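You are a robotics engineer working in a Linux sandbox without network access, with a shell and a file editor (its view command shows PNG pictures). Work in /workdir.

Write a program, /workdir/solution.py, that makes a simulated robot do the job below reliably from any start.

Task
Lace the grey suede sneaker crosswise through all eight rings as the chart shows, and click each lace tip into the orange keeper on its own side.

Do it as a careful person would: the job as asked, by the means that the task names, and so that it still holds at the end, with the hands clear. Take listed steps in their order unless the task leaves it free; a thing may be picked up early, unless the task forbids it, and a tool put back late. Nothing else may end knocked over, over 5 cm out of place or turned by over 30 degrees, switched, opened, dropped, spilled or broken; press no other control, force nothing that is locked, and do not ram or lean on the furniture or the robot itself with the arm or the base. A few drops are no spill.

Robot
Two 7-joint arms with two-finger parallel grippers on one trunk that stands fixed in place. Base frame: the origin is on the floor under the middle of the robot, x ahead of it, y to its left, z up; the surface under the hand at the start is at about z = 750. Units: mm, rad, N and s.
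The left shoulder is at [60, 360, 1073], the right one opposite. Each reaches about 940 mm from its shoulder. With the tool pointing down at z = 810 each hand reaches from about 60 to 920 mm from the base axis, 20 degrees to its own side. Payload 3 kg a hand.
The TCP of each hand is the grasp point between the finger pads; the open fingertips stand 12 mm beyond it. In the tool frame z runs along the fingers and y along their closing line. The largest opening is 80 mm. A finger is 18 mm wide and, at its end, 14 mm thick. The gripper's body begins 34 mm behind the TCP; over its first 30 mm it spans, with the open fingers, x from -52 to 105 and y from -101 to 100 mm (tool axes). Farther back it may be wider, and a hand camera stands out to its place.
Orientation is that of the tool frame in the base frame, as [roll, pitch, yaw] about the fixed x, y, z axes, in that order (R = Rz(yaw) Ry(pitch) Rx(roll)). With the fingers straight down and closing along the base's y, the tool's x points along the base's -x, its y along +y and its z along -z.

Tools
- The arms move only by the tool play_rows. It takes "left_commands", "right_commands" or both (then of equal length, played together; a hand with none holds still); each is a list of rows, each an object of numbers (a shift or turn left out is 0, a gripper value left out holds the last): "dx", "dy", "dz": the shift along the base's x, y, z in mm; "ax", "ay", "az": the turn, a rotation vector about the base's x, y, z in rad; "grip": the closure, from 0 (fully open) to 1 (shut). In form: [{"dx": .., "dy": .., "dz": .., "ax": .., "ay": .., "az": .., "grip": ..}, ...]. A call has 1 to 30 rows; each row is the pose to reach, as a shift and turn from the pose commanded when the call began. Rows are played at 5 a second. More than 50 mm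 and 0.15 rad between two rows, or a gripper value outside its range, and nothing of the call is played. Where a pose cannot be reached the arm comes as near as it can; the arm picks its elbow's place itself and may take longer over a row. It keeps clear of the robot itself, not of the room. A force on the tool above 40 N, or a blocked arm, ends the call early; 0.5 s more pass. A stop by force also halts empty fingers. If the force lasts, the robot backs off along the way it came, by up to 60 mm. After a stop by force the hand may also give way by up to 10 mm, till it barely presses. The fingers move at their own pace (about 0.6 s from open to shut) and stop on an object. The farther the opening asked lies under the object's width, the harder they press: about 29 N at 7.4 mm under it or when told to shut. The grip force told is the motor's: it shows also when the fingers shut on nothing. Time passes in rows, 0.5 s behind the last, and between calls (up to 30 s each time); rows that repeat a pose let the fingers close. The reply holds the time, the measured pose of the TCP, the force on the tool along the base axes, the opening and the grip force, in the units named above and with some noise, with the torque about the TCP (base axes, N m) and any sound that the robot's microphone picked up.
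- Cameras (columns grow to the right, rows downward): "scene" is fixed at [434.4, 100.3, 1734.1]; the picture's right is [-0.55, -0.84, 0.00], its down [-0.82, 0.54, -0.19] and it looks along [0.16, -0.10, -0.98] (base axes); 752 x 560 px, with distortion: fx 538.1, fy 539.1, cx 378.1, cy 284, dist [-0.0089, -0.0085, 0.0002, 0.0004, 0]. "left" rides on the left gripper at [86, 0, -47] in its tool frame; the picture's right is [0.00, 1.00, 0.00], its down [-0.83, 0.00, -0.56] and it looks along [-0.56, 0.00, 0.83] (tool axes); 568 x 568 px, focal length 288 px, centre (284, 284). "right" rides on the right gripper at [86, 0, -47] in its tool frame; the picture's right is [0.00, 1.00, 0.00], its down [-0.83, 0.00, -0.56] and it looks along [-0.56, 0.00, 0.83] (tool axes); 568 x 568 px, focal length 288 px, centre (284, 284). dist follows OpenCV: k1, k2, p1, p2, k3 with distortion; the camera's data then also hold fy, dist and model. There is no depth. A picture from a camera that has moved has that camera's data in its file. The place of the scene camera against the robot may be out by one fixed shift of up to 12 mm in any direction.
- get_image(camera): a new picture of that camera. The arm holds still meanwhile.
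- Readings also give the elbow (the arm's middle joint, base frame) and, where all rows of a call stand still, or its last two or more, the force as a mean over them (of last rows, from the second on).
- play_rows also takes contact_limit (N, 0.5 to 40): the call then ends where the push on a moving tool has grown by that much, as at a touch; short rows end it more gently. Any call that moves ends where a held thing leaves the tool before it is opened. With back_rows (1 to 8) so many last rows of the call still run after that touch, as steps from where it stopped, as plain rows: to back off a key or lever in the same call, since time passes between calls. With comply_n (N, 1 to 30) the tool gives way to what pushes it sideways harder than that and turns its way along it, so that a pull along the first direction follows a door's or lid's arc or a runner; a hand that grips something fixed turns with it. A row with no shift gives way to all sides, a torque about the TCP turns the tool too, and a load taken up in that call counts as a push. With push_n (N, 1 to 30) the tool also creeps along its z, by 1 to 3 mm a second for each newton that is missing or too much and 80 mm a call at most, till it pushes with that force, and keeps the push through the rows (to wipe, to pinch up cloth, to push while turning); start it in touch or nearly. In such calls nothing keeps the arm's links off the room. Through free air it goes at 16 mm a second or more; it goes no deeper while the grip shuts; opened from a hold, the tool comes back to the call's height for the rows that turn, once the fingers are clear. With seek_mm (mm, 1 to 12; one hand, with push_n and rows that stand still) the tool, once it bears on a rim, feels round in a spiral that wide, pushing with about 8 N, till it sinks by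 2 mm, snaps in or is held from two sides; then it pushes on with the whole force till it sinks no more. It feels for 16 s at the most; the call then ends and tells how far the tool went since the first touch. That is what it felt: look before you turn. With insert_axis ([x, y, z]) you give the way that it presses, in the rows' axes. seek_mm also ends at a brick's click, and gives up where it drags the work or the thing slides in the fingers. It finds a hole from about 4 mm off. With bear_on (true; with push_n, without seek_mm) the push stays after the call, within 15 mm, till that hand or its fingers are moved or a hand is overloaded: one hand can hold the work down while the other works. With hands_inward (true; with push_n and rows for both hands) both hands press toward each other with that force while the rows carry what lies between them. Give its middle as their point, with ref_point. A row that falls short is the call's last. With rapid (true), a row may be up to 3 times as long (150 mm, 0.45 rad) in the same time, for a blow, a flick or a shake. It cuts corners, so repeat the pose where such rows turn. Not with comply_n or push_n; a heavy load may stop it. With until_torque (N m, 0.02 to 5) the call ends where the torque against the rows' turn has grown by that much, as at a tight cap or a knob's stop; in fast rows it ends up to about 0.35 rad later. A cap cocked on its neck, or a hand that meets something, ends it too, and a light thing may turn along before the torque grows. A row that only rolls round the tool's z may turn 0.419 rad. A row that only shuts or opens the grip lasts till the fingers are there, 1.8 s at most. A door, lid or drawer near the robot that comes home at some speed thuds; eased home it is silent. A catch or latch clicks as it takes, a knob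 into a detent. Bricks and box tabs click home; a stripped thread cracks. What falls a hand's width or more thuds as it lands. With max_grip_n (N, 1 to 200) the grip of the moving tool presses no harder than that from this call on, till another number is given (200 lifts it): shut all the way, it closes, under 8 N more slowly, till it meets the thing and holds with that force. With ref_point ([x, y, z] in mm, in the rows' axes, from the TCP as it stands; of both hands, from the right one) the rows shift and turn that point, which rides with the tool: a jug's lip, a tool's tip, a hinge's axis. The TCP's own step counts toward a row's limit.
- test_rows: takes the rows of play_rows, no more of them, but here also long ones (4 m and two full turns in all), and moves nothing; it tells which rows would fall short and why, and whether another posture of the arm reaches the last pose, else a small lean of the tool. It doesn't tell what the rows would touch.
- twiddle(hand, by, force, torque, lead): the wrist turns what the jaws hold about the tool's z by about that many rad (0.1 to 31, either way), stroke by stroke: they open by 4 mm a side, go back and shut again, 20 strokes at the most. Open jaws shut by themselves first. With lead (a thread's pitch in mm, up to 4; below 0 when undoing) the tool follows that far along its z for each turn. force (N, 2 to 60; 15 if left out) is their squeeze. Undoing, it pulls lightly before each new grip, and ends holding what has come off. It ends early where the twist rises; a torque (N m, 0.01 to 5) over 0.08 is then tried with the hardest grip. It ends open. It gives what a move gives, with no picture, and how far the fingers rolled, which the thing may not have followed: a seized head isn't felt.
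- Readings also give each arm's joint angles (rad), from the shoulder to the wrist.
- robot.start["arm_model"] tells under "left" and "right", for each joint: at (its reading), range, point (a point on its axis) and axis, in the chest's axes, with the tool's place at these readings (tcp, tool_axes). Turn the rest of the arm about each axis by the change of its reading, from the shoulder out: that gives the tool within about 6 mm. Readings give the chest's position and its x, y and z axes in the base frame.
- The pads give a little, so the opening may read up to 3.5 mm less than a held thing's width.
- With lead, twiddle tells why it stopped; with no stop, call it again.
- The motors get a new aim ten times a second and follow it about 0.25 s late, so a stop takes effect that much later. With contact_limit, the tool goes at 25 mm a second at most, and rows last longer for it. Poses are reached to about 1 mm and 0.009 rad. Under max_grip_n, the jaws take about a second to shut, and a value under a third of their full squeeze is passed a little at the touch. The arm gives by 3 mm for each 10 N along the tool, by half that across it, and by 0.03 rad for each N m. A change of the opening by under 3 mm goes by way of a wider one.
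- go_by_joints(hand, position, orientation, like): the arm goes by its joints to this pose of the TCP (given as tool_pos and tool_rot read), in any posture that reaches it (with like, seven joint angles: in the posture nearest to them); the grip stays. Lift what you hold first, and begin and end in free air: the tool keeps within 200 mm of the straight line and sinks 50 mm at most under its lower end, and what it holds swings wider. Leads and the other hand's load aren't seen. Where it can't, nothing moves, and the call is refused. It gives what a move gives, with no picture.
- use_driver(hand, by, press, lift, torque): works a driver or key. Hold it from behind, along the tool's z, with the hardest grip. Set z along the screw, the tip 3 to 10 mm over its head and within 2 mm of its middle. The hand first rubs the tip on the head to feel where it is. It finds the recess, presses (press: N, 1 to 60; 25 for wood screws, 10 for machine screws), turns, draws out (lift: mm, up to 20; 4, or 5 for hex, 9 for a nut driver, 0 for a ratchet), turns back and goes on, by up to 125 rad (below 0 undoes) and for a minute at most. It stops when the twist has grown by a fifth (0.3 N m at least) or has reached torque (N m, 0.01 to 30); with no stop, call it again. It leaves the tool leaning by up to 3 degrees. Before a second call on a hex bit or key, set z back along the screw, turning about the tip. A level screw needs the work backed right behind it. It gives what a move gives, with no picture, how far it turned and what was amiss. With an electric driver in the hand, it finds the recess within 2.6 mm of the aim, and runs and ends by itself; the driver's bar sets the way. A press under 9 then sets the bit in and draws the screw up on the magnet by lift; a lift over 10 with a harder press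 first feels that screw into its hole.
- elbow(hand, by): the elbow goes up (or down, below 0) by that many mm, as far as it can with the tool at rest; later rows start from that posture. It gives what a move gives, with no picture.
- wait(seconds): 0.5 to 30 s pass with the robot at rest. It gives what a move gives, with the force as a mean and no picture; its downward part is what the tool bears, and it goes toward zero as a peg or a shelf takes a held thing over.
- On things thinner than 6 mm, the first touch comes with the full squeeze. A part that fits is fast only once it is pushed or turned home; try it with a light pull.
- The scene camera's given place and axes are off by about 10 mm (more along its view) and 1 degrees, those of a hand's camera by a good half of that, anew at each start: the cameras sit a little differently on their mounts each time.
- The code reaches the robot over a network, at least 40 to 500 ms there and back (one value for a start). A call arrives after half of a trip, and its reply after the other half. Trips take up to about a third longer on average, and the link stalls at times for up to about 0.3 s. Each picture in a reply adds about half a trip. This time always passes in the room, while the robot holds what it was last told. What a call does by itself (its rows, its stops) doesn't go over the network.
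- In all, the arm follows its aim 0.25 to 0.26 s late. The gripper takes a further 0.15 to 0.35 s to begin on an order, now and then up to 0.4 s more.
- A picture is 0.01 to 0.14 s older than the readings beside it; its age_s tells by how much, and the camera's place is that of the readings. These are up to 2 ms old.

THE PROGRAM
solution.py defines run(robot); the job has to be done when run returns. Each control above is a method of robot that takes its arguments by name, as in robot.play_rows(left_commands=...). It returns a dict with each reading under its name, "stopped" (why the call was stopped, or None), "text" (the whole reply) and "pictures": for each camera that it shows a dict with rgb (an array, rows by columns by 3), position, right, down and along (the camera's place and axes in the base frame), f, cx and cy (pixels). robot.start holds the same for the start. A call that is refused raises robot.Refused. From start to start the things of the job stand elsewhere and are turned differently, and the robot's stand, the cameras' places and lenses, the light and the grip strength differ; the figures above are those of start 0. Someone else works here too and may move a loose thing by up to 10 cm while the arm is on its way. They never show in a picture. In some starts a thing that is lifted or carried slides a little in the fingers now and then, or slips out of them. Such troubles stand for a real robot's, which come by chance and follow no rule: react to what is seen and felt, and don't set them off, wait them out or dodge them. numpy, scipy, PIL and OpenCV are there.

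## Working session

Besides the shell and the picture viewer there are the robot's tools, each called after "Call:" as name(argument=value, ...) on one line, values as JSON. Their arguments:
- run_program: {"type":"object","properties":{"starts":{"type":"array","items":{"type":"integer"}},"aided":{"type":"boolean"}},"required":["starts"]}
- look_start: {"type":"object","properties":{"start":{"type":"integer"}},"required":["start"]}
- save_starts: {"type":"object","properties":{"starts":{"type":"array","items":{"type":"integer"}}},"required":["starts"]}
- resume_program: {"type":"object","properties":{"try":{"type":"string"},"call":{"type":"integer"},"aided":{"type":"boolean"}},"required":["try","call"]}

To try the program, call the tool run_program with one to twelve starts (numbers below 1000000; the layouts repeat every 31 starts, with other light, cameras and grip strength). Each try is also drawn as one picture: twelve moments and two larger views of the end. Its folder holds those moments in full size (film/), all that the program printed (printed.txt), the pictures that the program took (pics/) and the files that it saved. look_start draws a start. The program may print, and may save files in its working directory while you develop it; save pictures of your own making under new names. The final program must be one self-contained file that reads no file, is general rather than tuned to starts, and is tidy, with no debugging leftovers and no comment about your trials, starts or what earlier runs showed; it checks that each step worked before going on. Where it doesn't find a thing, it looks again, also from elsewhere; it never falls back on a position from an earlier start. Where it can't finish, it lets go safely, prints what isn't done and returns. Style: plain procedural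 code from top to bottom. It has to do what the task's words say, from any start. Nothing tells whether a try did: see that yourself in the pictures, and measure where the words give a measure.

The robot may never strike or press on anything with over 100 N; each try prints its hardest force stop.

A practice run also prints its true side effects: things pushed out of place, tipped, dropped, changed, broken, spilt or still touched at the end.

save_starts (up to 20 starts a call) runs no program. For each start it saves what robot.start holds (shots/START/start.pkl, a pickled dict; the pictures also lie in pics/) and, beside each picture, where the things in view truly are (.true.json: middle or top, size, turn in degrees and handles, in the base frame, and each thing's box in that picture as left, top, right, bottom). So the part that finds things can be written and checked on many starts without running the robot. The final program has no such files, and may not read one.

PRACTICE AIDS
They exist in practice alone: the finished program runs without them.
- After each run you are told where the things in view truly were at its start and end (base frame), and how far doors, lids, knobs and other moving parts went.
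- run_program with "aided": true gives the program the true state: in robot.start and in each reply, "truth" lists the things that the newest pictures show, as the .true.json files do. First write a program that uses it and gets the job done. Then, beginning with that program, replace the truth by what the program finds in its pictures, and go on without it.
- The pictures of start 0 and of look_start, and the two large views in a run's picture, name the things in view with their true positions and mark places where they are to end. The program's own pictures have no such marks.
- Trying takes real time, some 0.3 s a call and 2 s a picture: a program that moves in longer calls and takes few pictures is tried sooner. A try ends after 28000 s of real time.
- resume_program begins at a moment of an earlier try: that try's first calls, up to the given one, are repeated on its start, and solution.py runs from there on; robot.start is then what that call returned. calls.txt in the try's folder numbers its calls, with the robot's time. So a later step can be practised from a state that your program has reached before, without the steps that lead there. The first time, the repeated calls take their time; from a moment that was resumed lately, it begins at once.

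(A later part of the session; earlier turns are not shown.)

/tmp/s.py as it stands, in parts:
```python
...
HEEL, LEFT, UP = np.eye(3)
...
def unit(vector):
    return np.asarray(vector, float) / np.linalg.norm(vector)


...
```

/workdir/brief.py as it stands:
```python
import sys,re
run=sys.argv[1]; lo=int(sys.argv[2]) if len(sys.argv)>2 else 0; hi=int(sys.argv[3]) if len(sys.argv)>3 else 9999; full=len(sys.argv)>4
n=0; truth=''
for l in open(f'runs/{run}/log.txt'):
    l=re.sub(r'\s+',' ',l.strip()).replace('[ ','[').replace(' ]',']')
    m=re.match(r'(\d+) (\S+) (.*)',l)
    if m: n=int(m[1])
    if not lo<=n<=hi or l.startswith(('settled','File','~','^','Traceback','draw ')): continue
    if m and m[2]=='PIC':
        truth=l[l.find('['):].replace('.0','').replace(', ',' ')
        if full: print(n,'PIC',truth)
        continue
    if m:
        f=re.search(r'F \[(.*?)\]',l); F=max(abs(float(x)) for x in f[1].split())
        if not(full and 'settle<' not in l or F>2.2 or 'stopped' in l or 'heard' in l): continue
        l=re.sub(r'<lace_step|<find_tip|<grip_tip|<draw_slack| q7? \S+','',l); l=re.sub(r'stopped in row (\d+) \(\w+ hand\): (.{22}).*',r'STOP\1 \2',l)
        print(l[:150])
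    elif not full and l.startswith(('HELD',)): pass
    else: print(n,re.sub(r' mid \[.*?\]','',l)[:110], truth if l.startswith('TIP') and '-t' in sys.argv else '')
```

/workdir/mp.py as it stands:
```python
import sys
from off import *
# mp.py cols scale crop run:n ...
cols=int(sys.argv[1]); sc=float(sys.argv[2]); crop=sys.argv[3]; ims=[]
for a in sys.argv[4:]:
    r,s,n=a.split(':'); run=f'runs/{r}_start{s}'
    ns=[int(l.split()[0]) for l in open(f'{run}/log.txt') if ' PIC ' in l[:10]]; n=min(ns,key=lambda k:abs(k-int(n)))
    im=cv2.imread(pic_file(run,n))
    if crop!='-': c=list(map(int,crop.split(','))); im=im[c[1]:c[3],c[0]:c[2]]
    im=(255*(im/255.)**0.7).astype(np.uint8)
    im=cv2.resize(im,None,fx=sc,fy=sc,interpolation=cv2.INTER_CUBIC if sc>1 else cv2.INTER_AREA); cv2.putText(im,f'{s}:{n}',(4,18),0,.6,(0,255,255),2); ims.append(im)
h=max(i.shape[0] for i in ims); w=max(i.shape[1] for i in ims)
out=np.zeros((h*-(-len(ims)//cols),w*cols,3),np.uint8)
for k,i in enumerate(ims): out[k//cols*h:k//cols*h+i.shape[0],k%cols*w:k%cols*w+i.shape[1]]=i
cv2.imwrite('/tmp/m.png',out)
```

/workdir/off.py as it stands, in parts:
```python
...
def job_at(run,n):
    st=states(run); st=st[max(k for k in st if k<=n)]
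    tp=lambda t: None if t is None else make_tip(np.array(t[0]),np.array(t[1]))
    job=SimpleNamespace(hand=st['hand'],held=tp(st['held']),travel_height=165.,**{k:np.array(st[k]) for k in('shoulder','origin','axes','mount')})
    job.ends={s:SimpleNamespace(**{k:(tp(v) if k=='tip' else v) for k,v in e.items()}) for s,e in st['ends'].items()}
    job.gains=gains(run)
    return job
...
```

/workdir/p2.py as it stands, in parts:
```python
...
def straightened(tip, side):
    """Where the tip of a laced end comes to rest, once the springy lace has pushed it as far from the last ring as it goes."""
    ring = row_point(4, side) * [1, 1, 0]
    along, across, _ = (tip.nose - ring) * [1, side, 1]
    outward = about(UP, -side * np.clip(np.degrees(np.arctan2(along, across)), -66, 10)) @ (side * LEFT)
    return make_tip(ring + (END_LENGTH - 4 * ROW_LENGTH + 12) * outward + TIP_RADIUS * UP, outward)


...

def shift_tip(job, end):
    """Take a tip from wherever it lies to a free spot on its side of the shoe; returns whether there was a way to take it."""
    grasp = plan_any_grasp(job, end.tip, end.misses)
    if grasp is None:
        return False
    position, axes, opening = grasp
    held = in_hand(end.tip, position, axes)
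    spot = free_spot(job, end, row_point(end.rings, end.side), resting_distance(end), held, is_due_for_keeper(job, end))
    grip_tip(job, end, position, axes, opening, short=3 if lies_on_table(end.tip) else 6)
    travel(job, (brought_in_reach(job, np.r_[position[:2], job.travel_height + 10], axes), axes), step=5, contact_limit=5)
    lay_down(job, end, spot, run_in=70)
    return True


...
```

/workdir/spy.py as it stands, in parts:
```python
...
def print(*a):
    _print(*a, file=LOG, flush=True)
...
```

View /tmp/m.png

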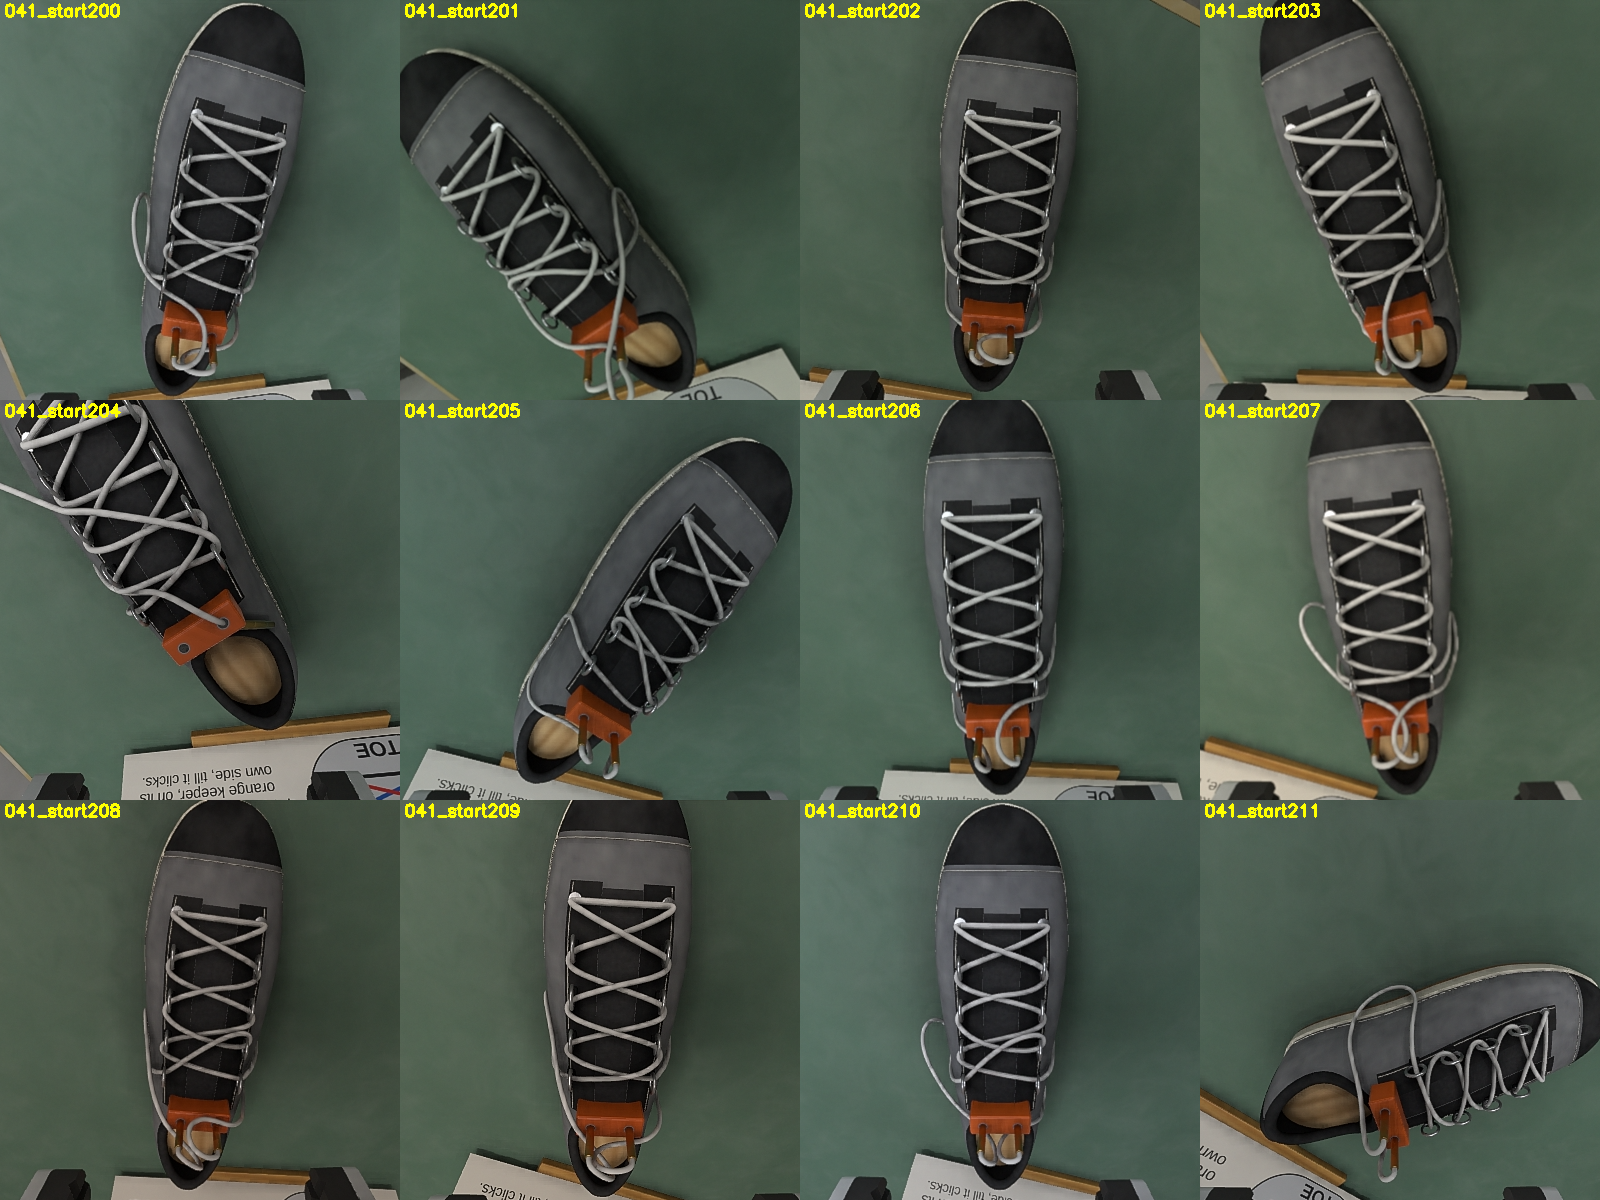

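```bash
cd /workdir; python3 brief.py 041_start204 488 520 f | cut -c1-140; echo; python3 brief.py 041_start204 228 240 f | cut -c1-140; echo; python3 brief.py 041_start203 530 575 f | cut -c1-140
```

```text
488 t985 tips_near p [-95.6 -222.6 100.8] az 78 F [0.8 0.2 -0.1] w 30.2 g 0.1
489 PIC [([-117 329 3] 90) ([-62 -203 7] 84)]
490 t987 tips_near p [-97.1 -221.4 100.3] az 77 F [-0.5 -0.6 -0.2] w 30.2 g 0.1
491 PIC [([-117 329 3] 90) ([-62 -203 7] 84)]
492 t989 tips_near p [-39.8 -235.1 100.4] az 77 F [-0. 0.8 0.1] w 30.2 g 0.1
493 PIC [([-117 329 3] 90) ([-62 -203 7] 84)]
493 TIP -1 rings 4 nose [-67.4 -220.8 3.8] axis [-20. -98. -6.] len 35.0 
494 t991 pinch p [-62.7 -190.4 27.1] az 78 F [-0.8 0.4 -0.1] w 22.2 g 0.0
496 t995 lower_fingers<pinch p [-61.3 -194.2 15.6] az 79 F [0.1 -0.3 -0.3] w 22.2 g 0.0
497 t997 set_opening<pinch p [-61.1 -194.5 14.9] az 79 F [0.4 0.2 0.] w 11.3 g 0.1
498 t998 lower_fingers<pinch p [-60.7 -194.2 13.9] az 79 F [-0.1 0. 1.1] w 11.3 g 0.1 STOP3 the force on the tool 
499 t1000 close_softly<pinch p [-60.6 -194.2 13.9] az 79 F [-0.3 -0. -0.4] w 4.0 g 9.4
500 t1002 squeeze<pinch p [-60. -194. 15.9] az 79 F [0.7 0.9 3.5] w 3.5 g 44.3
500 HELD [-24.7 -0. 17.6] [-96. -0. 26.] 
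501 t1009 draw_slack p [-61.7 -187.4 161.8] az 79 F [0.3 0.3 0.4] w 3.5 g 44.0
502 t1015 draw_slack p [-60.9 -150.3 307.7] az 78 F [-0.4 -0.9 1.] w 3.5 g 44.1
503 t1020 draw_slack p [-63.3 -128.7 393.8] az 78 F [-0.5 0.9 -0.4] w 3.5 g 43.6
504 t1024 draw_slack p [-62. -128.1 428.3] az 78 F [-0.1 -0.6 -1.5] w 3.5 g 44.0 STOP19 the force on the tool 
504 DRAWN 4 len 328 
505 t1027 click_in p [-43.9 -121.1 250.5] az 60 F [0. 0. -0.4] w 3.5 g 43.9
506 t1029 survey_shoe<click_in p [-45.5 -57.6 235.3] az 60 F [0.4 -0. -0.3] w 3.5 g 43.8
507 PIC [([-118 325 3] 90) ([-49 -63 220] 79)]
507 shoe [1.8 -0.3 0.] 1.9 
508 t1031 click_in p [-35. -54.8 232.6] az 61 F [0.6 -0.6 -0.1] w 0.2 g 34.3 STOP7 the held thing left th
508 Trying again: the tip slipped out of the fingers. 
509 t1033 let_go p [-35.8 -53.1 232.7] az 61 F [0.4 0.2 -0.6] w 0.2 g 33.9
510 t1034 set_opening<release<let_go p [-35.7 -53. 232.7] az 61 F [0.1 0.4 0.] w 14.0 g 0.0
511 t1035 set_opening<let_go p [-35.7 -53. 232.7] az 61 F [-0.1 -0.2 0.1] w 14.0 g 0.1
512 t1037 let_go p [-43.5 -66.3 258.5] az 61 F [0.2 0.8 -0.6] w 14.0 g 0.0
513 t1042 view_keeper<measure_shoe p [16.6 -0.7 217.6] az -180 F [-0.8 1.1 0.7] w 79.7 g 0.1
514 PIC [([-120 328 3] 90) ([24 25 101] 54)]
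514 shoe [0. 0. 0.] 999.0 
515 t1044 view_keeper<measure_shoe p [16.5 14.6 218.2] az -145 F [0.5 0. -0.3] w 79.7 g 0.1
516 PIC [([-120 328 3] 90) ([24 25 101] 54)]
516 shoe [0. 0. 0.] 999.0 
517 t1047 view_keeper<measure_shoe p [16.6 -14.7 218.4] az 146 F [-0.1 -0.7 -0.2] w 79.7 g 0.1
518 PIC [([-120 328 3] 90) ([24 25 101] 54)]
518 shoe [0. 0. 0.] 999.0 
519 t1050 view_keeper<find_shoe<measure_shoe p [-63.7 0.5 337.1] az -180 F [0.1 0. 0.3] w 79.7 g 0.0
520 PIC [([-120 328 3] 90) ([24 25 101] 54)]

228 t425 squeeze<pinch p [-23. 44.2 107.2] az 88 F [0.2 0.2 -0.6] w 3.1 g 43.9
228 HELD [2.9 0. 8.1] [100. 0. 8.] 
229 t426 pull_through<draw_out p [-22.4 46.8 114.3] az 79 F [0.3 0.1 2.3] w 3.1 g 43.9
230 t430 pull_through<draw_out p [-14.6 74.8 113.4] az 79 F [0.3 0.4 0.7] w 3.1 g 44.1 STOP15 the force on the tool 
231 t432 pull_through<draw_out p [-19.5 61.1 113.9] az 79 F [1.7 5.8 -0.4] w 3.1 g 43.7
232 t435 pull_through<draw_out p [-15.4 73.6 113.7] az 78 F [-1.4 -1.5 -0.7] w 3.1 g 43.8 STOP9 the force on the tool 
233 t437 pull_through<draw_out p [-20.9 61.2 114.4] az 79 F [0.4 5.5 -0.2] w 3.1 g 44.3
234 t439 pull_through<draw_out p [-17. 73.8 115.] az 79 F [0.6 -2.3 0.6] w 3.1 g 44.0 STOP9 the force on the tool 
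235 t442 pull_through<draw_out p [-18.3 57.2 113.3] az 79 F [-0.2 0.4 -0.3] w 3.1 g 43.9
236 t443 pull_through<draw_out p [-17.3 61.8 113.6] az 79 F [0.4 0.7 0.] w 3.1 g 43.9 STOP4 the force on the tool 
237 t444 pull_through<draw_out p [-20.7 55.1 115.8] az 79 F [-0.3 0.4 -0.8] w 3.1 g 44.3
238 t448 pull_through<draw_out p [-13.4 86.7 118.1] az 79 F [0.7 -0.3 1.4] w 3.1 g 44.6
239 t454 lay_down<draw_out p [-25.1 158. 22.] az 90 F [-0.6 -0.3 0.3] w 3.1 g 43.7
240 t456 lay_down<draw_out p [-24.7 161.7 13.7] az 90 F [0. -0.3 -0.7] w 3.1 g 43.8

530 PIC [([-94 336 3] 90) ([-183 -134 3] 90)]
531 t1029 tips_near p [-218.9 -121.1 100.4] az 29 F [0.4 0.4 1.2] w 29.6 g 0.1
532 PIC [([-94 336 3] 90) ([-183 -134 3] 90)]
533 t1031 tips_near p [-190.2 -172. 97.8] az 29 F [-0.8 0. 0.6] w 29.6 g 0.0
534 PIC [([-94 336 3] 90) ([-183 -134 3] 90)]
534 TIP -1 rings 4 nose [-200.6 -143.1 2.5] axis [-88. -48. -0.] len 35.1 
535 t1033 pinch p [-173. -129.3 31.1] az 29 F [-0.3 0.5 0.] w 21.8 g 0.1
537 t1036 lower_fingers<pinch p [-178.2 -128.5 14.] az 29 F [-0.2 -0.5 0.3] w 21.8 g 0.1
538 t1038 lower_fingers<pinch p [-176.1 -130.1 15.8] az 29 F [-0.1 -0.9 0.2] w 21.8 g 0.0
539 t1038 set_opening<pinch p [-176.1 -130.1 15.7] az 29 F [-0.5 0.2 0.5] w 10.9 g 0.1
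540 t1040 lower_fingers<pinch p [-177.6 -130.3 13.6] az 28 F [0.1 -0.4 0.7] w 10.7 g 0.1
541 t1042 close_softly<pinch p [-176.8 -129.9 13.7] az 29 F [-0.3 1.2 3.] w 4.7 g 6.7
542 t1043 squeeze<pinch p [-176.7 -130.2 13.7] az 29 F [0.6 1.3 2.3] w 4.3 g 20.3
542 HELD [-24.3 0. 16.6] [-98. 0. 20.] 
543 t1050 draw_slack p [-171.2 -129.7 158.4] az 28 F [-0.2 -0.9 0.3] w 4.3 g 21.4
544 t1057 draw_slack p [-127.8 -126.3 301.] az 27 F [-0.2 0.1 0.3] w 4.3 g 20.7
545 t1061 draw_slack p [-100.1 -124. 387.1] az 27 F [-0.5 -0.1 -1.2] w 4.3 g 20.6
546 t1065 draw_slack p [-99.8 -122.1 417.5] az 27 F [1.2 0.6 -1.7] w 4.3 g 21.5 STOP18 the force on the tool 
546 DRAWN 4 len 323 
547 t1068 click_in p [-45. -121.2 247.3] az 60 F [0.7 0.8 -0.4] w 4.3 g 20.8
548 t1070 survey_shoe<click_in p [-45.9 -56.7 235.6] az 60 F [0.4 0.5 -1.1] w 4.3 g 21.1
549 PIC [([-96 337 3] 90) ([-49 -60 224] 78)]
549 shoe [0. 0. 0.] 0.9 
550 t1074 click_in p [-6.6 -22.8 179.3] az 62 F [0.4 -0.7 0.7] w 4.3 g 21.2
551 t1076 feel_for_hole<click_in p [-4.3 -22.2 154.7] az 59 F [0.3 -0.4 -0.5] w 4.3 g 21.5
553 t1080 press_down<feel_for_hole<click_in p [-6.3 -22.9 149.1] az 60 F [-1.3 -0.1 5.4] w 4.3 g 21.3
554 t1082 press_down<feel_for_hole<click_in p [-4.9 -22.5 145.5] az 60 F [-1.4 0.6 11.7] w 4.3 g 21.1
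555 t1084 press_down<feel_for_hole<click_in p [-5.3 -22.8 137.4] az 60 F [1.1 0.1 9.3] w 4.4 g 21.2
556 t1085 press_down<feel_for_hole<click_in p [-5.8 -22.8 137.5] az 59 F [1.2 0.2 5.1] w 4.4 g 21.4
557 t1086 press_down<feel_for_hole<click_in p [-6. -22.9 137.3] az 59 F [1.4 -0.1 6.6] w 4.4 g 21.1
558 t1087 press_down<feel_for_hole<click_in p [-6.1 -22.7 137.2] az 59 F [0.7 -0.7 8.4] w 4.4 g 21.1
559 t1089 set_opening<release<click_in p [-6.1 -22.5 137.3] az 59 F [-0.3 -0.6 0.7] w 11.5 g 0.1
560 t1091 press_anew<click_in p [-5.4 -19.1 140.] az 59 F [-0.4 0.9 -0.2] w 11.5 g 0.0
561 t1097 close_softly<press_anew<click_in p [-5.4 -19.1 139.9] az 59 F [-0. 0.4 0.2] w 0.2 g 1.4
561 Trying again: the fingers have missed the tip. 
562 t1098 let_go p [-5.4 -19.1 139.9] az 59 F [0.6 0.1 1.2] w 0.2 g 2.0
563 t1100 set_opening<let_go p [-5.4 -19.1 139.9] az 59 F [-0.4 -0.5 -0.3] w 14.1 g 0.1
564 t1101 let_go p [-20.1 -45.5 146.2] az 59 F [-0.4 -0.2 0.4] w 14.1 g 0.2
565 t1107 view_keeper<measure_shoe p [26.4 -8.2 217.6] az 162 F [0.2 0.2 -0.2] w 80.1 g 0.1
566 PIC [([-94 334 3] 90) ([22 -42 75] 27)]
566 shoe [0. 0. 0.] 999.0 
567 t1109 view_keeper<measure_shoe p [24.2 9.6 218.2] az -164 F [-0.1 -0. -0.2] w 80.1 g 0.0
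568 PIC [([-94 334 3] 90) ([22 -42 75] 27)]
568 shoe [0. 0. 0.] 999.0 
569 t1112 view_keeper<measure_shoe p [15.3 -20.8 217.2] az 127 F [-0.3 -0.9 -0.2] w 80.1 g 0.1
570 PIC [([-94 334 3] 90) ([22 -42 75] 27)]
570 shoe [0. 0. 0.] 999.0 
571 t1114 view_keeper<find_shoe<measure_shoe p [-60.8 19.1 336.1] az 162 F [0.2 -0.1 -0.4] w 80.1 g 0.0
572 PIC [([-94 334 3] 90) ([22 -42 75] 27)]
573 t1116 view_keeper<measure_shoe p [25.4 -9.5 221.2] az 162 F [-0.3 0.2 1.1] w 80.1 g 0.1
574 PIC [([-94 334 3] 90) ([22 -42 75] 27)]
574 shoe [0. 0. 0.] 999.0 
575 t1118 view_keeper<measure_shoe p [24.7 9.3 217.] az -163 F [-0.7 -0.1 -0.2] w 80.1 g 0.1
```

```bash
cd /workdir; python3 brief.py 041_start204 590 660 f | cut -c1-130 | grep -v tips_near; python3 mp.py 3 0.9 - 041:204:520 041:204:600 041:204:602 041:204:606 041:204:610 041:204:614
```

```text
590 PIC [([-120 328 3] 90) ([24 25 101] 54)]
594 PIC [([-120 328 3] 90) ([24 25 101] 54)]
596 PIC [([-120 328 3] 90) ([24 25 101] 54)]
598 PIC [([-120 328 3] 90) ([24 25 101] 54)]
600 PIC [([-120 328 3] 90) ([24 25 101] 54)]
600 TIP -1 rings 4 nose [11.2 16.8 112.2] axis [-66. -43. 61.] len 35.6 
601 t1179 views_beside_shoe<plan_lace_pinch<haul_lace p [-59. -96.2 213.3] az -179 F [-0. 0.8 -0.5] w 79.8 g 0.0
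602 t1182 views_beside_shoe<plan_lace_pinch<haul_lace p [-80. -161.2 234.4] az -110 F [0.5 -0.1 0.2] w 79.8 g 0.1
603 PIC [([-120 328 3] 90) ([24 25 101] 54)]
604 t1183 views_beside_shoe<plan_lace_pinch<haul_lace p [-103. -101.5 234.8] az -110 F [-0.4 0.4 -0.2] w 79.8 g 0.1
605 PIC [([-120 328 3] 90) ([24 25 101] 54)]
606 t1185 views_beside_shoe<plan_lace_pinch<haul_lace p [-26.4 -132.5 235.6] az -110 F [-0.7 0.1 0.1] w 79.8 g 0.0
607 PIC [([-120 328 3] 90) ([24 25 101] 54)]
608 t1195 views_beside_shoe<plan_lace_pinch<haul_lace p [-75.5 133. 235.1] az 104 F [-0.1 -0. -0.4] w 79.8 g 0.0
609 t1196 views_beside_shoe<plan_lace_pinch<haul_lace p [-80.1 161.5 234.6] az 90 F [-1.3 0. 0.] w 79.8 g 0.1
610 PIC [([-120 328 3] 90) ([24 25 101] 54)]
611 t1198 views_beside_shoe<plan_lace_pinch<haul_lace p [-38.6 113.6 237.1] az 90 F [0.2 0. 0.2] w 79.8 g 0.0
612 PIC [([-120 328 3] 90) ([24 25 101] 54)]
613 t1199 views_beside_shoe<plan_lace_pinch<haul_lace p [-120.7 115.8 233.2] az 90 F [-0.9 -0.2 1.5] w 79.8 g 0.1
614 PIC [([-120 328 3] 90) ([24 25 101] 54)]
615 t1207 free_spot<haul_lace<<genexpr> p [-73.6 -170.3 267.] az 90 F [-0. -0.1 0.2] w 79.8 g 0.0
616 PIC [([-120 328 3] 90) ([24 25 101] 54)]
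617 t1212 pinch<haul_lace<<genexpr> p [-111. 289.5 25.7] az 90 F [0.3 -0.2 0.1] w 25.8 g 0.0
619 t1216 lower_fingers<pinch<haul_lace p [-109. 291.8 13.8] az 90 F [0.1 -0.6 -0.3] w 25.8 g 0.0
620 t1217 set_opening<pinch<haul_lace p [-108.9 292. 14.3] az 90 F [-0.1 0. 0.1] w 11.1 g 0.1
621 t1218 lower_fingers<pinch<haul_lace p [-110.5 291.4 12.4] az 90 F [-0.5 -1. 2.4] w 11.1 g 0.4
622 t1219 lower_fingers<pinch<haul_lace p [-110.6 291.2 12.4] az 90 F [-0. 0.4 0.] w 11.1 g 0.0
623 t1221 close_softly<pinch<haul_lace p [-110.6 291.3 12.4] az 90 F [-0. 0.5 1.4] w 1.7 g 27.4
624 t1222 squeeze<pinch<haul_lace p [-110.6 291.3 12.4] az 90 F [-0.2 0.7 -0.5] w 1.7 g 27.2
625 t1228 haul_lace<<genexpr><free_tip p [-106.1 268.5 151.] az 90 F [0.5 0.4 0.4] w 1.7 g 27.6
626 t1235 haul_lace<<genexpr><free_tip p [-95.9 148. 234.7] az 90 F [0.3 0.3 -0.6] w 1.7 g 27.5
627 t1242 haul_lace<<genexpr><free_tip p [-83.3 23.8 319.] az 90 F [0.1 -0.4 0.] w 1.7 g 27.3
628 t1247 haul_lace<<genexpr><free_tip p [-73.9 -67.9 380.8] az 90 F [0. 0. -3.3] w 1.7 g 27.3 STOP25 the force on the tool 
629 t1255 haul_lace<<genexpr><free_tip p [-74.3 -67.7 201.2] az 165 F [0. -0.4 0.2] w 1.7 g 27.3
630 t1263 haul_lace<<genexpr><free_tip p [-166.8 -115.8 110.8] az -165 F [0.3 -0.2 0.] w 1.7 g 26.8
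631 t1268 haul_lace<<genexpr><free_tip p [-256.6 -161.4 90.2] az -165 F [2.3 1.2 0.2] w 1.7 g 27.1 STOP19 the force on the tool 
632 t1270 set_opening<haul_lace<<genexpr> p [-256.8 -161.5 90.1] az -165 F [0.4 0.3 0.4] w 20.1 g 0.0
635 PIC [([-254 -138 3] 90) ([23 25 100] 52)]
637 PIC [([-254 -138 3] 90) ([23 25 100] 52)]
639 PIC [([-254 -138 3] 90) ([23 25 100] 52)]
641 PIC [([-254 -138 3] 90) ([23 25 100] 52)]
641 TIP -1 rings 4 nose [-267.2 -152.1 2.6] axis [-64. -77. 0.] len 35.4 
642 t1285 pinch p [-248.2 -129.2 28.9] az 50 F [-0.1 0. -0.1] w 21.5 g 0.2
644 t1288 lower_fingers<pinch p [-249.7 -131.4 15.] az 50 F [-0.6 -0.3 -0.2] w 21.5 g 0.0
645 t1290 set_opening<pinch p [-249.7 -131.3 15.1] az 50 F [0. -0.2 0.3] w 10.9 g 0.1
646 t1291 lower_fingers<pinch p [-250.4 -131.8 14.] az 50 F [0.8 0. 0.2] w 10.9 g 0.0 STOP3 the force on the tool 
647 t1293 close_softly<pinch p [-250.4 -131.9 14.] az 50 F [-0.7 -0. -0.1] w 4.1 g 11.1
648 t1295 squeeze<pinch p [-250.4 -131.9 14.] az 50 F [-0.7 -0. 0.1] w 3.6 g 43.8
648 HELD [-23.3 0. 16.7] [-98. -0. 21.] 
649 t1298 p [-251.1 -130.8 149.2] az 50 F [0.4 -0.1 -0.3] w 3.6 g 43.9
650 t1301 click_in p [-43.7 -120.6 250.8] az 60 F [-1.1 0.2 -0.3] w 3.6 g 43.4
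651 t1303 survey_shoe<click_in p [-45.6 -58.4 235.3] az 61 F [-0.1 0.2 -0.1] w 3.6 g 44.0
652 PIC [([-48 -63 224] 80) ([23 25 100] 52)]
652 shoe [0. 0. 0.] 999.0 
653 t1305 survey_shoe<click_in p [-44.4 -59. 235.] az 61 F [-0.1 0.6 -0.2] w 3.6 g 43.9
654 PIC [([-48 -64 223] 80) ([23 25 100] 52)]
654 shoe [0. 0. 0.] 999.0 
655 t1306 survey_shoe<click_in p [-20.2 -58.2 235.3] az 60 F [-0.1 -0.7 0.1] w 3.6 g 44.0
656 PIC [([-22 -63 223] 79) ([23 25 100] 52)]
656 shoe [0. 0. 0.] 999.0 
657 t1308 survey_shoe<click_in p [-47.5 -37.5 233.8] az 60 F [-0.4 0.5 -0.3] w 3.6 g 43.8
658 PIC [([-51 -43 222] 80) ([23 25 100] 52)]
658 shoe [0. 0. 0.] 999.0 
659 t1310 survey_shoe<click_in p [-48.4 -84.2 234.4] az 60 F [-0.3 -0.8 0.2] w 3.6 g 44.2
660 PIC [([-51 -89 223] 80) ([23 25 100] 52)]
660 shoe [0. 0. 0.] 999.0 
660 Trying again: the keeper is not where it was. 
```

View /tmp/m.png

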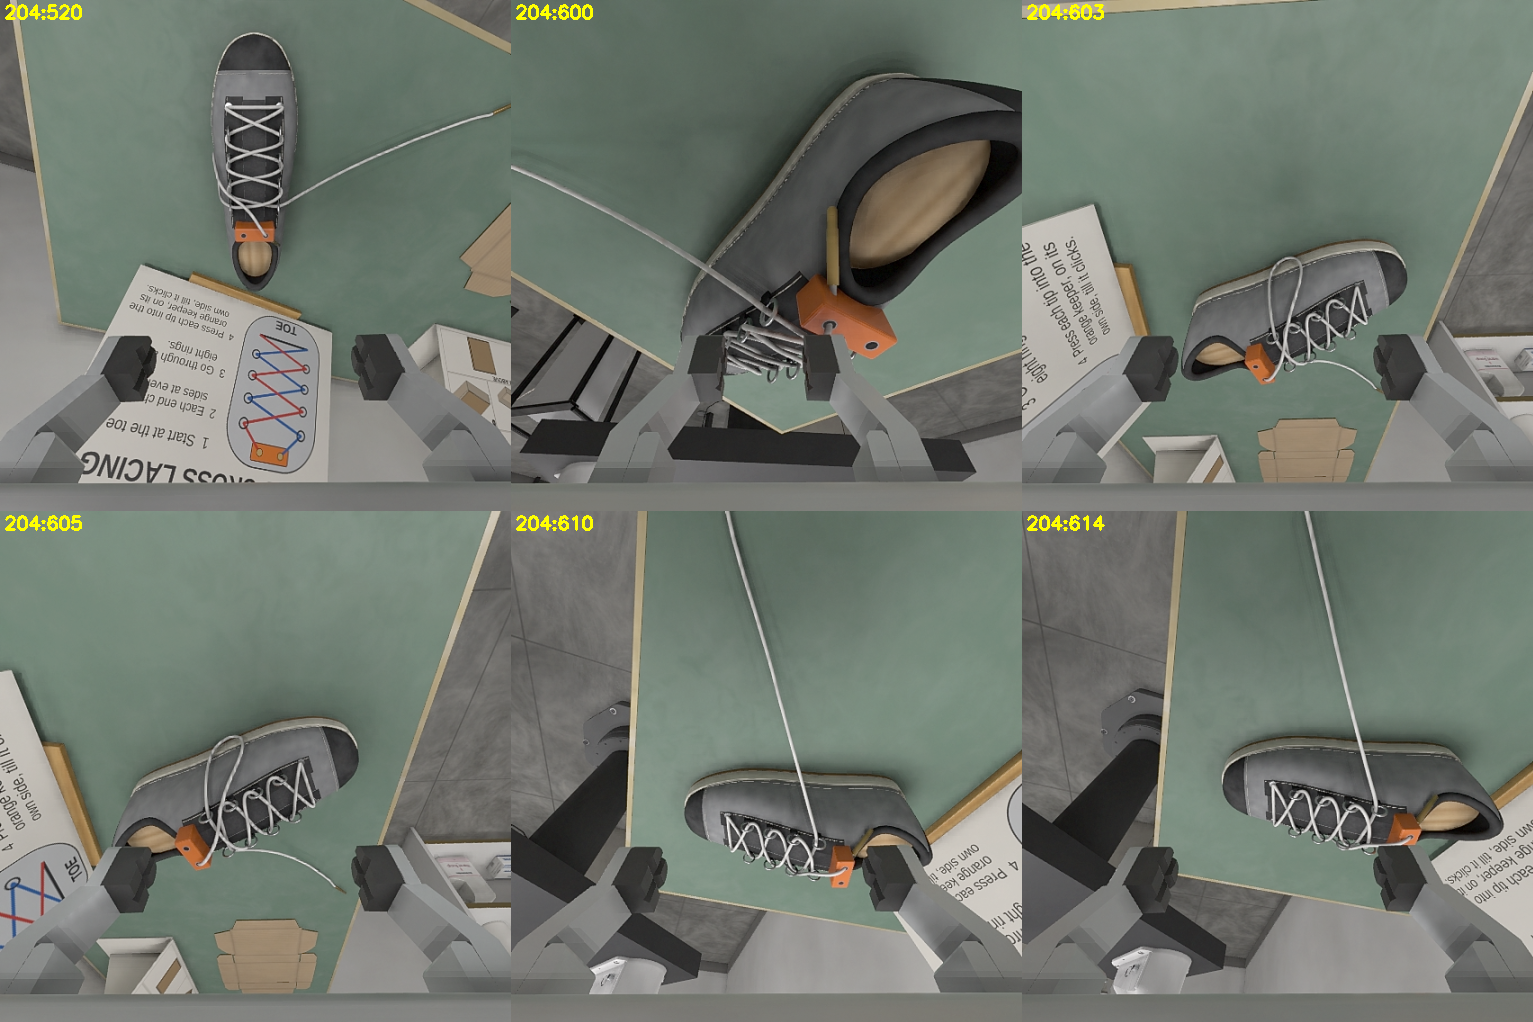

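```bash
cd /workdir; python3 - <<'EOF'
from off import *
run='runs/041_start204'
for n in (270,500,600,614):
    j=job_at(run,n); A=j.ends[1]; print(n,A.tip.nose,A.tip.axis,straightened(A.tip,1).nose, A.rings,A.drawn, j.ends[-1].tip.nose)
EOF
python3 - <<'EOF'
import glob,re
rows=[]
for run in sorted(glob.glob('/workdir/runs/03[1-6]_*')+glob.glob('/workdir/runs/041_*')):
    try: L=[re.sub(r'\s+',' ',l.strip()).replace('[ ','[').replace(' ]',']') for l in open(run+'/log.txt')]
    except FileNotFoundError: continue
    held=None;i=0
    while i<len(L):
        if L[i].startswith('HELD'):
            m=re.match(r'HELD \[(.*?)\] \[(.*?)\]',L[i]); nose=list(map(float,m[1].split())); ax=[float(x)/100 for x in m[2].split()]; held=sum(a*b for a,b in zip(nose,ax))
        if re.match(r'\d+ \S+ press_down<feel',L[i]):
            seq=[]
            while re.match(r'\d+ \S+ press_down<feel',L[i]):
                z=float(re.search(r'p \[(.*?)\]',L[i])[1].split()[2]); f=float(re.search(r'F \[(.*?)\]',L[i])[1].split()[2]); g=float(re.search(r' g (\S+)',L[i])[1])
                seq.append('%.1f/%.1f%s%s'%(125-(z-held),f,'!' if 'stopped' in L[i] else '','*' if 'snap' in L[i] or 'click' in L[i].split('q ')[-1] else '')); i+=1
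            rows.append((run[-12:].replace('_start',':'),'g%.0f'%g,' '.join(seq)))
        else: i+=1
print(len(rows))
for r in rows:
    s=r[2].split()
    if '*' not in r[2] or float(s[0].split('/')[1].strip('!*'))>2.5: print(*r)
import collections
print('normal examples'); [print(*r) for r in rows[-14:]]
EOF
```

```text
270 [-28.2 172.4   2.7] [ 0.  1. -0.] [-32.2 365.9   2.5] 4 True [-158.2 -134.8    2.6]
500 [-74.8 299.5   4.5] [ 0.  1. -0.] [-85.9 360.5   2.5] 4 True [ -67.4 -220.8    3.8]
600 [-75.5 300.    4.5] [ 0.  1. -0.] [-86.7 360.3   2.5] 4 True [ 11.2  16.8 112.2]
614 [-75.5 300.    4.5] [ 0.  1. -0.] [-86.7 360.3   2.5] 4 True [ 11.2  16.8 112.2]
118
033:101 g28 7.2/-0.2 8.5/4.4 8.7/11.1 8.6/0.6! 8.5/1.8! 8.5/0.9!
033:105 g39 0.7/1.5!
033:105 g39 0.6/-0.1!
033:105 g39 6.1/3.2 7.1/7.7 7.7/15.0 6.8/5.8! 6.6/5.8! 6.5/3.6!
033:109 g31 3.8/8.3*
033:114 g26 2.8/1.0!
033:114 g26 0.8/0.6!
033:114 g26 7.1/-0.8 8.2/4.0 8.2/0.5! 8.2/0.3! 8.2/1.0! 8.2/-0.4!
033:115 g23 7.4/0.2 7.9/3.9 8.1/11.5 8.0/1.1! 8.0/1.7! 8.0/1.2!
033:121 g29 2.1/1.0!
033:123 g32 2.2/1.7!
033:123 g32 7.8/-0.3 8.5/2.9 8.6/10.7 8.4/1.1! 8.4/1.7! 8.4/1.3!
/033:96 g22 2.4/7.8 6.3/2.6! 6.3/1.4! 6.4/0.1! 6.4/1.8! 6.4/2.0!
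/033:96 g23 7.4/-0.8 8.3/3.9 8.3/0.1! 8.2/1.5! 8.2/0.9! 8.2/1.0!
035:156 g45 2.0/0.4!
035:159 g40 0.3/0.7!
035:159 g40 0.5/1.5!
035:159 g40 0.2/1.2!
035:159 g40 0.4/0.9!
035:159 g40 0.3/1.1!
035:159 g40 0.1/1.2!
035:159 g40 0.4/-0.2!
035:162 g39 2.0/1.5!
035:163 g20 6.6/-0.3 7.1/6.1 8.1/14.3 15.6/10.7 15.6/12.5 15.6/11.2
035:164 g20 2.5/6.0 6.2/0.7! 6.5/8.6 6.4/2.5! 6.4/1.7! 6.1/2.1!
035:164 g20 6.7/3.0 12.4/0.4 12.8/1.3 12.3/-0.5 14.9/2.6 15.9/4.2
035:165 g30 7.5/0.3 9.1/3.0 12.7/1.4 13.8/1.7 14.4/2.0 15.6/5.0
036:155 g40 7.5/0.2 9.9/2.0 10.4/7.1 11.5/10.2 12.0/15.3 12.1/2.2!
036:155 g40 0.9/0.6!
036:155 g40 5.7/-0.2 10.4/4.0 10.8/4.9 11.1/9.6 12.3/15.7 12.5/2.0!
036:155 g40 1.1/1.7!
036:155 g40 1.3/1.5!
036:155 g40 5.3/1.4 9.2/3.3 11.0/5.5 11.5/9.0 11.4/1.6! 11.5/0.5!
036:155 g40 1.1/1.2!
036:155 g40 1.0/1.8!
036:155 g40 1.8/1.6!
036:155 g40 -1.9/0.1 -1.7/-0.2 -1.7/-0.4
036:157 g22 5.3/3.3 5.4/0.6! 5.4/0.6! 5.4/1.3! 5.3/0.9! 5.4/-0.3!
036:157 g22 5.3/3.9 5.4/1.2! 5.6/1.6! 5.6/1.0! 5.5/0.7! 5.6/1.3!
036:157 g22 5.4/2.0 5.5/1.2! 5.4/1.5! 5.4/0.9! 5.5/1.5! 5.6/1.5!
036:157 g22 5.6/2.0 5.7/1.7! 5.8/1.6! 5.8/2.6! 5.8/1.8! 5.7/0.5!
036:157 g22 5.6/4.0 5.7/1.1! 5.7/1.1! 5.7/0.7! 5.6/1.5! 5.6/-0.1!
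036:157 g22 5.9/4.1 5.8/0.3! 5.8/0.6! 5.7/1.4! 5.8/0.5! 5.8/0.6!
036:157 g22 5.6/3.1 5.7/0.8! 5.7/0.0! 5.6/0.9! 5.6/1.2! 5.8/0.7!
036:157 g22 6.9/3.9*
036:166 g38 1.9/2.5!
036:166 g38 1.9/8.3 2.0/3.0! 1.8/1.7! 1.7/1.6! 1.7/2.1! 1.6/2.3!
036:166 g39 2.0/1.5!
036:170 g22 4.1/7.3 4.4/1.5! 4.4/2.4! 4.5/0.8! 4.4/2.2! 4.6/1.6!
036:170 g22 4.5/5.4 4.4/2.1! 4.5/2.0! 4.5/2.1! 4.5/1.9! 4.5/2.3!
036:171 g23 2.5/7.8 6.0/1.8! 6.1/1.1! 6.1/2.0! 6.1/1.7! 6.1/2.5!
036:172 g24 6.6/-0.8 10.3/-0.2 12.3/0.4 13.8/0.4 14.9/-1.0 15.8/2.9
041:200 g29 1.3/1.5!
041:201 g23 2.9/6.6*
041:203 g21 3.0/5.4 6.6/11.7 14.7/9.3 14.6/5.1 14.8/6.6 14.9/8.4
041:203 g21 6.9/3.5*
041:205 g23 0.3/0.1!
041:205 g24 0.1/-0.2!
041:207 g43 3.0/6.6 12.3/4.3*
041:208 g28 5.6/3.0*
041:209 g22 3.2/2.8 11.6/2.7*
normal examples
041:205 g23 6.9/-0.6 9.8/3.0*
041:205 g23 7.5/-0.9 10.6/0.3*
041:206 g28 6.8/1.6 9.4/1.4 10.4/4.1*
041:206 g28 7.1/-0.1 9.6/1.9 10.6/5.6*
041:207 g43 5.8/-0.1 8.9/2.6*
041:207 g43 3.0/6.6 12.3/4.3*
041:208 g27 6.5/0.5 9.9/2.1*
041:208 g28 5.6/3.0*
041:209 g22 3.2/2.8 11.6/2.7*
041:209 g22 8.4/1.1 9.0/1.8 10.1/5.0*
041:210 g42 6.5/0.4 8.4/5.6*
041:210 g41 7.2/-0.8 10.1/2.0*
041:211 g21 6.5/1.1 7.9/0.3!*
041:211 g21 6.3/-0.6 10.1/1.3 10.9/2.9*
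```

```bash
cd /workdir; python3 - <<'EOF'
import glob,re
import numpy as np
from off import *
for run in sorted(glob.glob('runs/03[2-6]_*')+glob.glob('runs/041_*')):
    try: L=[re.sub(r'\s+',' ',l.strip()).replace('[ ','[').replace(' ]',']') for l in open(run+'/log.txt')]
    except FileNotFoundError: continue
    tip=None
    for i,l in enumerate(L):
        if l.startswith('TIP'): tip=l
        if re.match(r'\d+ \S+ (close_softly|close_on)<pinch<(grip_tip<)?shift_tip',l) or re.match(r'\d+ \S+ close_softly<pinch',l) and 'shift_tip' in l:
            m=re.match(r'TIP (\S+) rings (\d) nose \[(.*?)\] mid .* axis \[(.*?)\]',tip); nose=np.array(m[3].split(),float); ax=unit(np.array(m[4].split(),float))
            if nose[2]>7: continue
            p=np.array(re.search(r'p \[(.*?)\]',l)[1].split(),float); az=float(re.search(r'az (\S+)',l)[1]); w=re.search(r' w (\S+)',l)[1]
            nxt=[x for x in L[i+1:i+5] if x.startswith(('HELD','Trying'))]
            d=p-nose
            print(run[5:].replace('_start',':'),l.split()[0],'from nose %.0f side %.1f z %.1f'%(-d[:2]@ax[:2],d@np.cross(UP,ax),p[2]),'yaw %.0f'%((az-np.degrees(np.arctan2(ax[1],ax[0]))+180)%360-180),'w',w,'F',re.search(r'F \[(.*?)\]',l)[1].split()[2],nxt[:1] and nxt[0][:42])
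EOF
grep -h "shift_tip" runs/041_start201/log.txt | head -12 | cut -c1-160
```

```text
522 t965 free_spot<shift_tip<<genexpr> p [ -74.3 -171.4  242.4] az 90 F [-0.8  0.1 -0.4] w 30.2 g 0.0 q 0.8,0.4,0.1,-1.3  
523 PIC free_spot<shift_tip<<genexpr> [([-60.0, 333.0, 3.0], 90), ([-72.0, -286.0, 3.0], 90)]
531 t987 shift_tip<<genexpr><free_tip p [ -72.1 -271.1  159.9] az -92 F [-0.6 -1.1  0.3] w 3.8 g 24.3 q 1.1,0.6,-0.2,1.6  
532 t988 shift_tip<<genexpr><free_tip p [ -73.4 -272.3  175.2] az -93 F [-0.1  0.4  0.7] w 3.8 g 23.8 q 1.1,0.6,-0.2,1.6  
533 t996 lay_down<shift_tip<<genexpr> p [ -74.7 -114.5  147.4] az -120 F [-0.1  0.   1.3] w 3.8 g 24.3 q 1.0,0.6,-0.3,1.0  
534 t1004 lay_down<shift_tip<<genexpr> p [-107.1 -170.6   30.4] az -120 F [ 0.4 -0.7  0.5] w 3.8 g 24.2 q 1.0,0.7,-0.2,1.1  
535 t1005 lay_down<shift_tip<<genexpr> p [-108.6 -170.8   21.7] az -120 F [-0.5  0.6 -0.3] w 3.8 g 23.7 q 1.0,0.7,-0.2,1.1  
537 t1008 lay_down<shift_tip<<genexpr> p [-108.7 -171.7   51.4] az -120 F [-0.2 -0.8  0. ] w 14.4 g 0.0 q 1.1,0.7,-0.2,1.1  
583 t1101 free_spot<shift_tip<<genexpr> p [-73.9 170.8 267.4] az -90 F [-0.1  0.3  0.7] w 30.1 g 0.0 q 0.4,0.4,-0.1,1.3  
584 PIC free_spot<shift_tip<<genexpr> [([-62.0, 333.0, 3.0], 90), ([1.0, -12.0, 133.0], 0)]
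604 t1144 free_spot<shift_tip<<genexpr> p [-75.9 168.9 267.4] az -90 F [ 0.1  0.1 -0.1] w 29.9 g 0.1 q 0.5,0.4,-0.2,1.3  
605 PIC free_spot<shift_tip<<genexpr> [([-59.0, 332.0, 3.0], 90), ([1.0, -12.0, 133.0], 0)]
```

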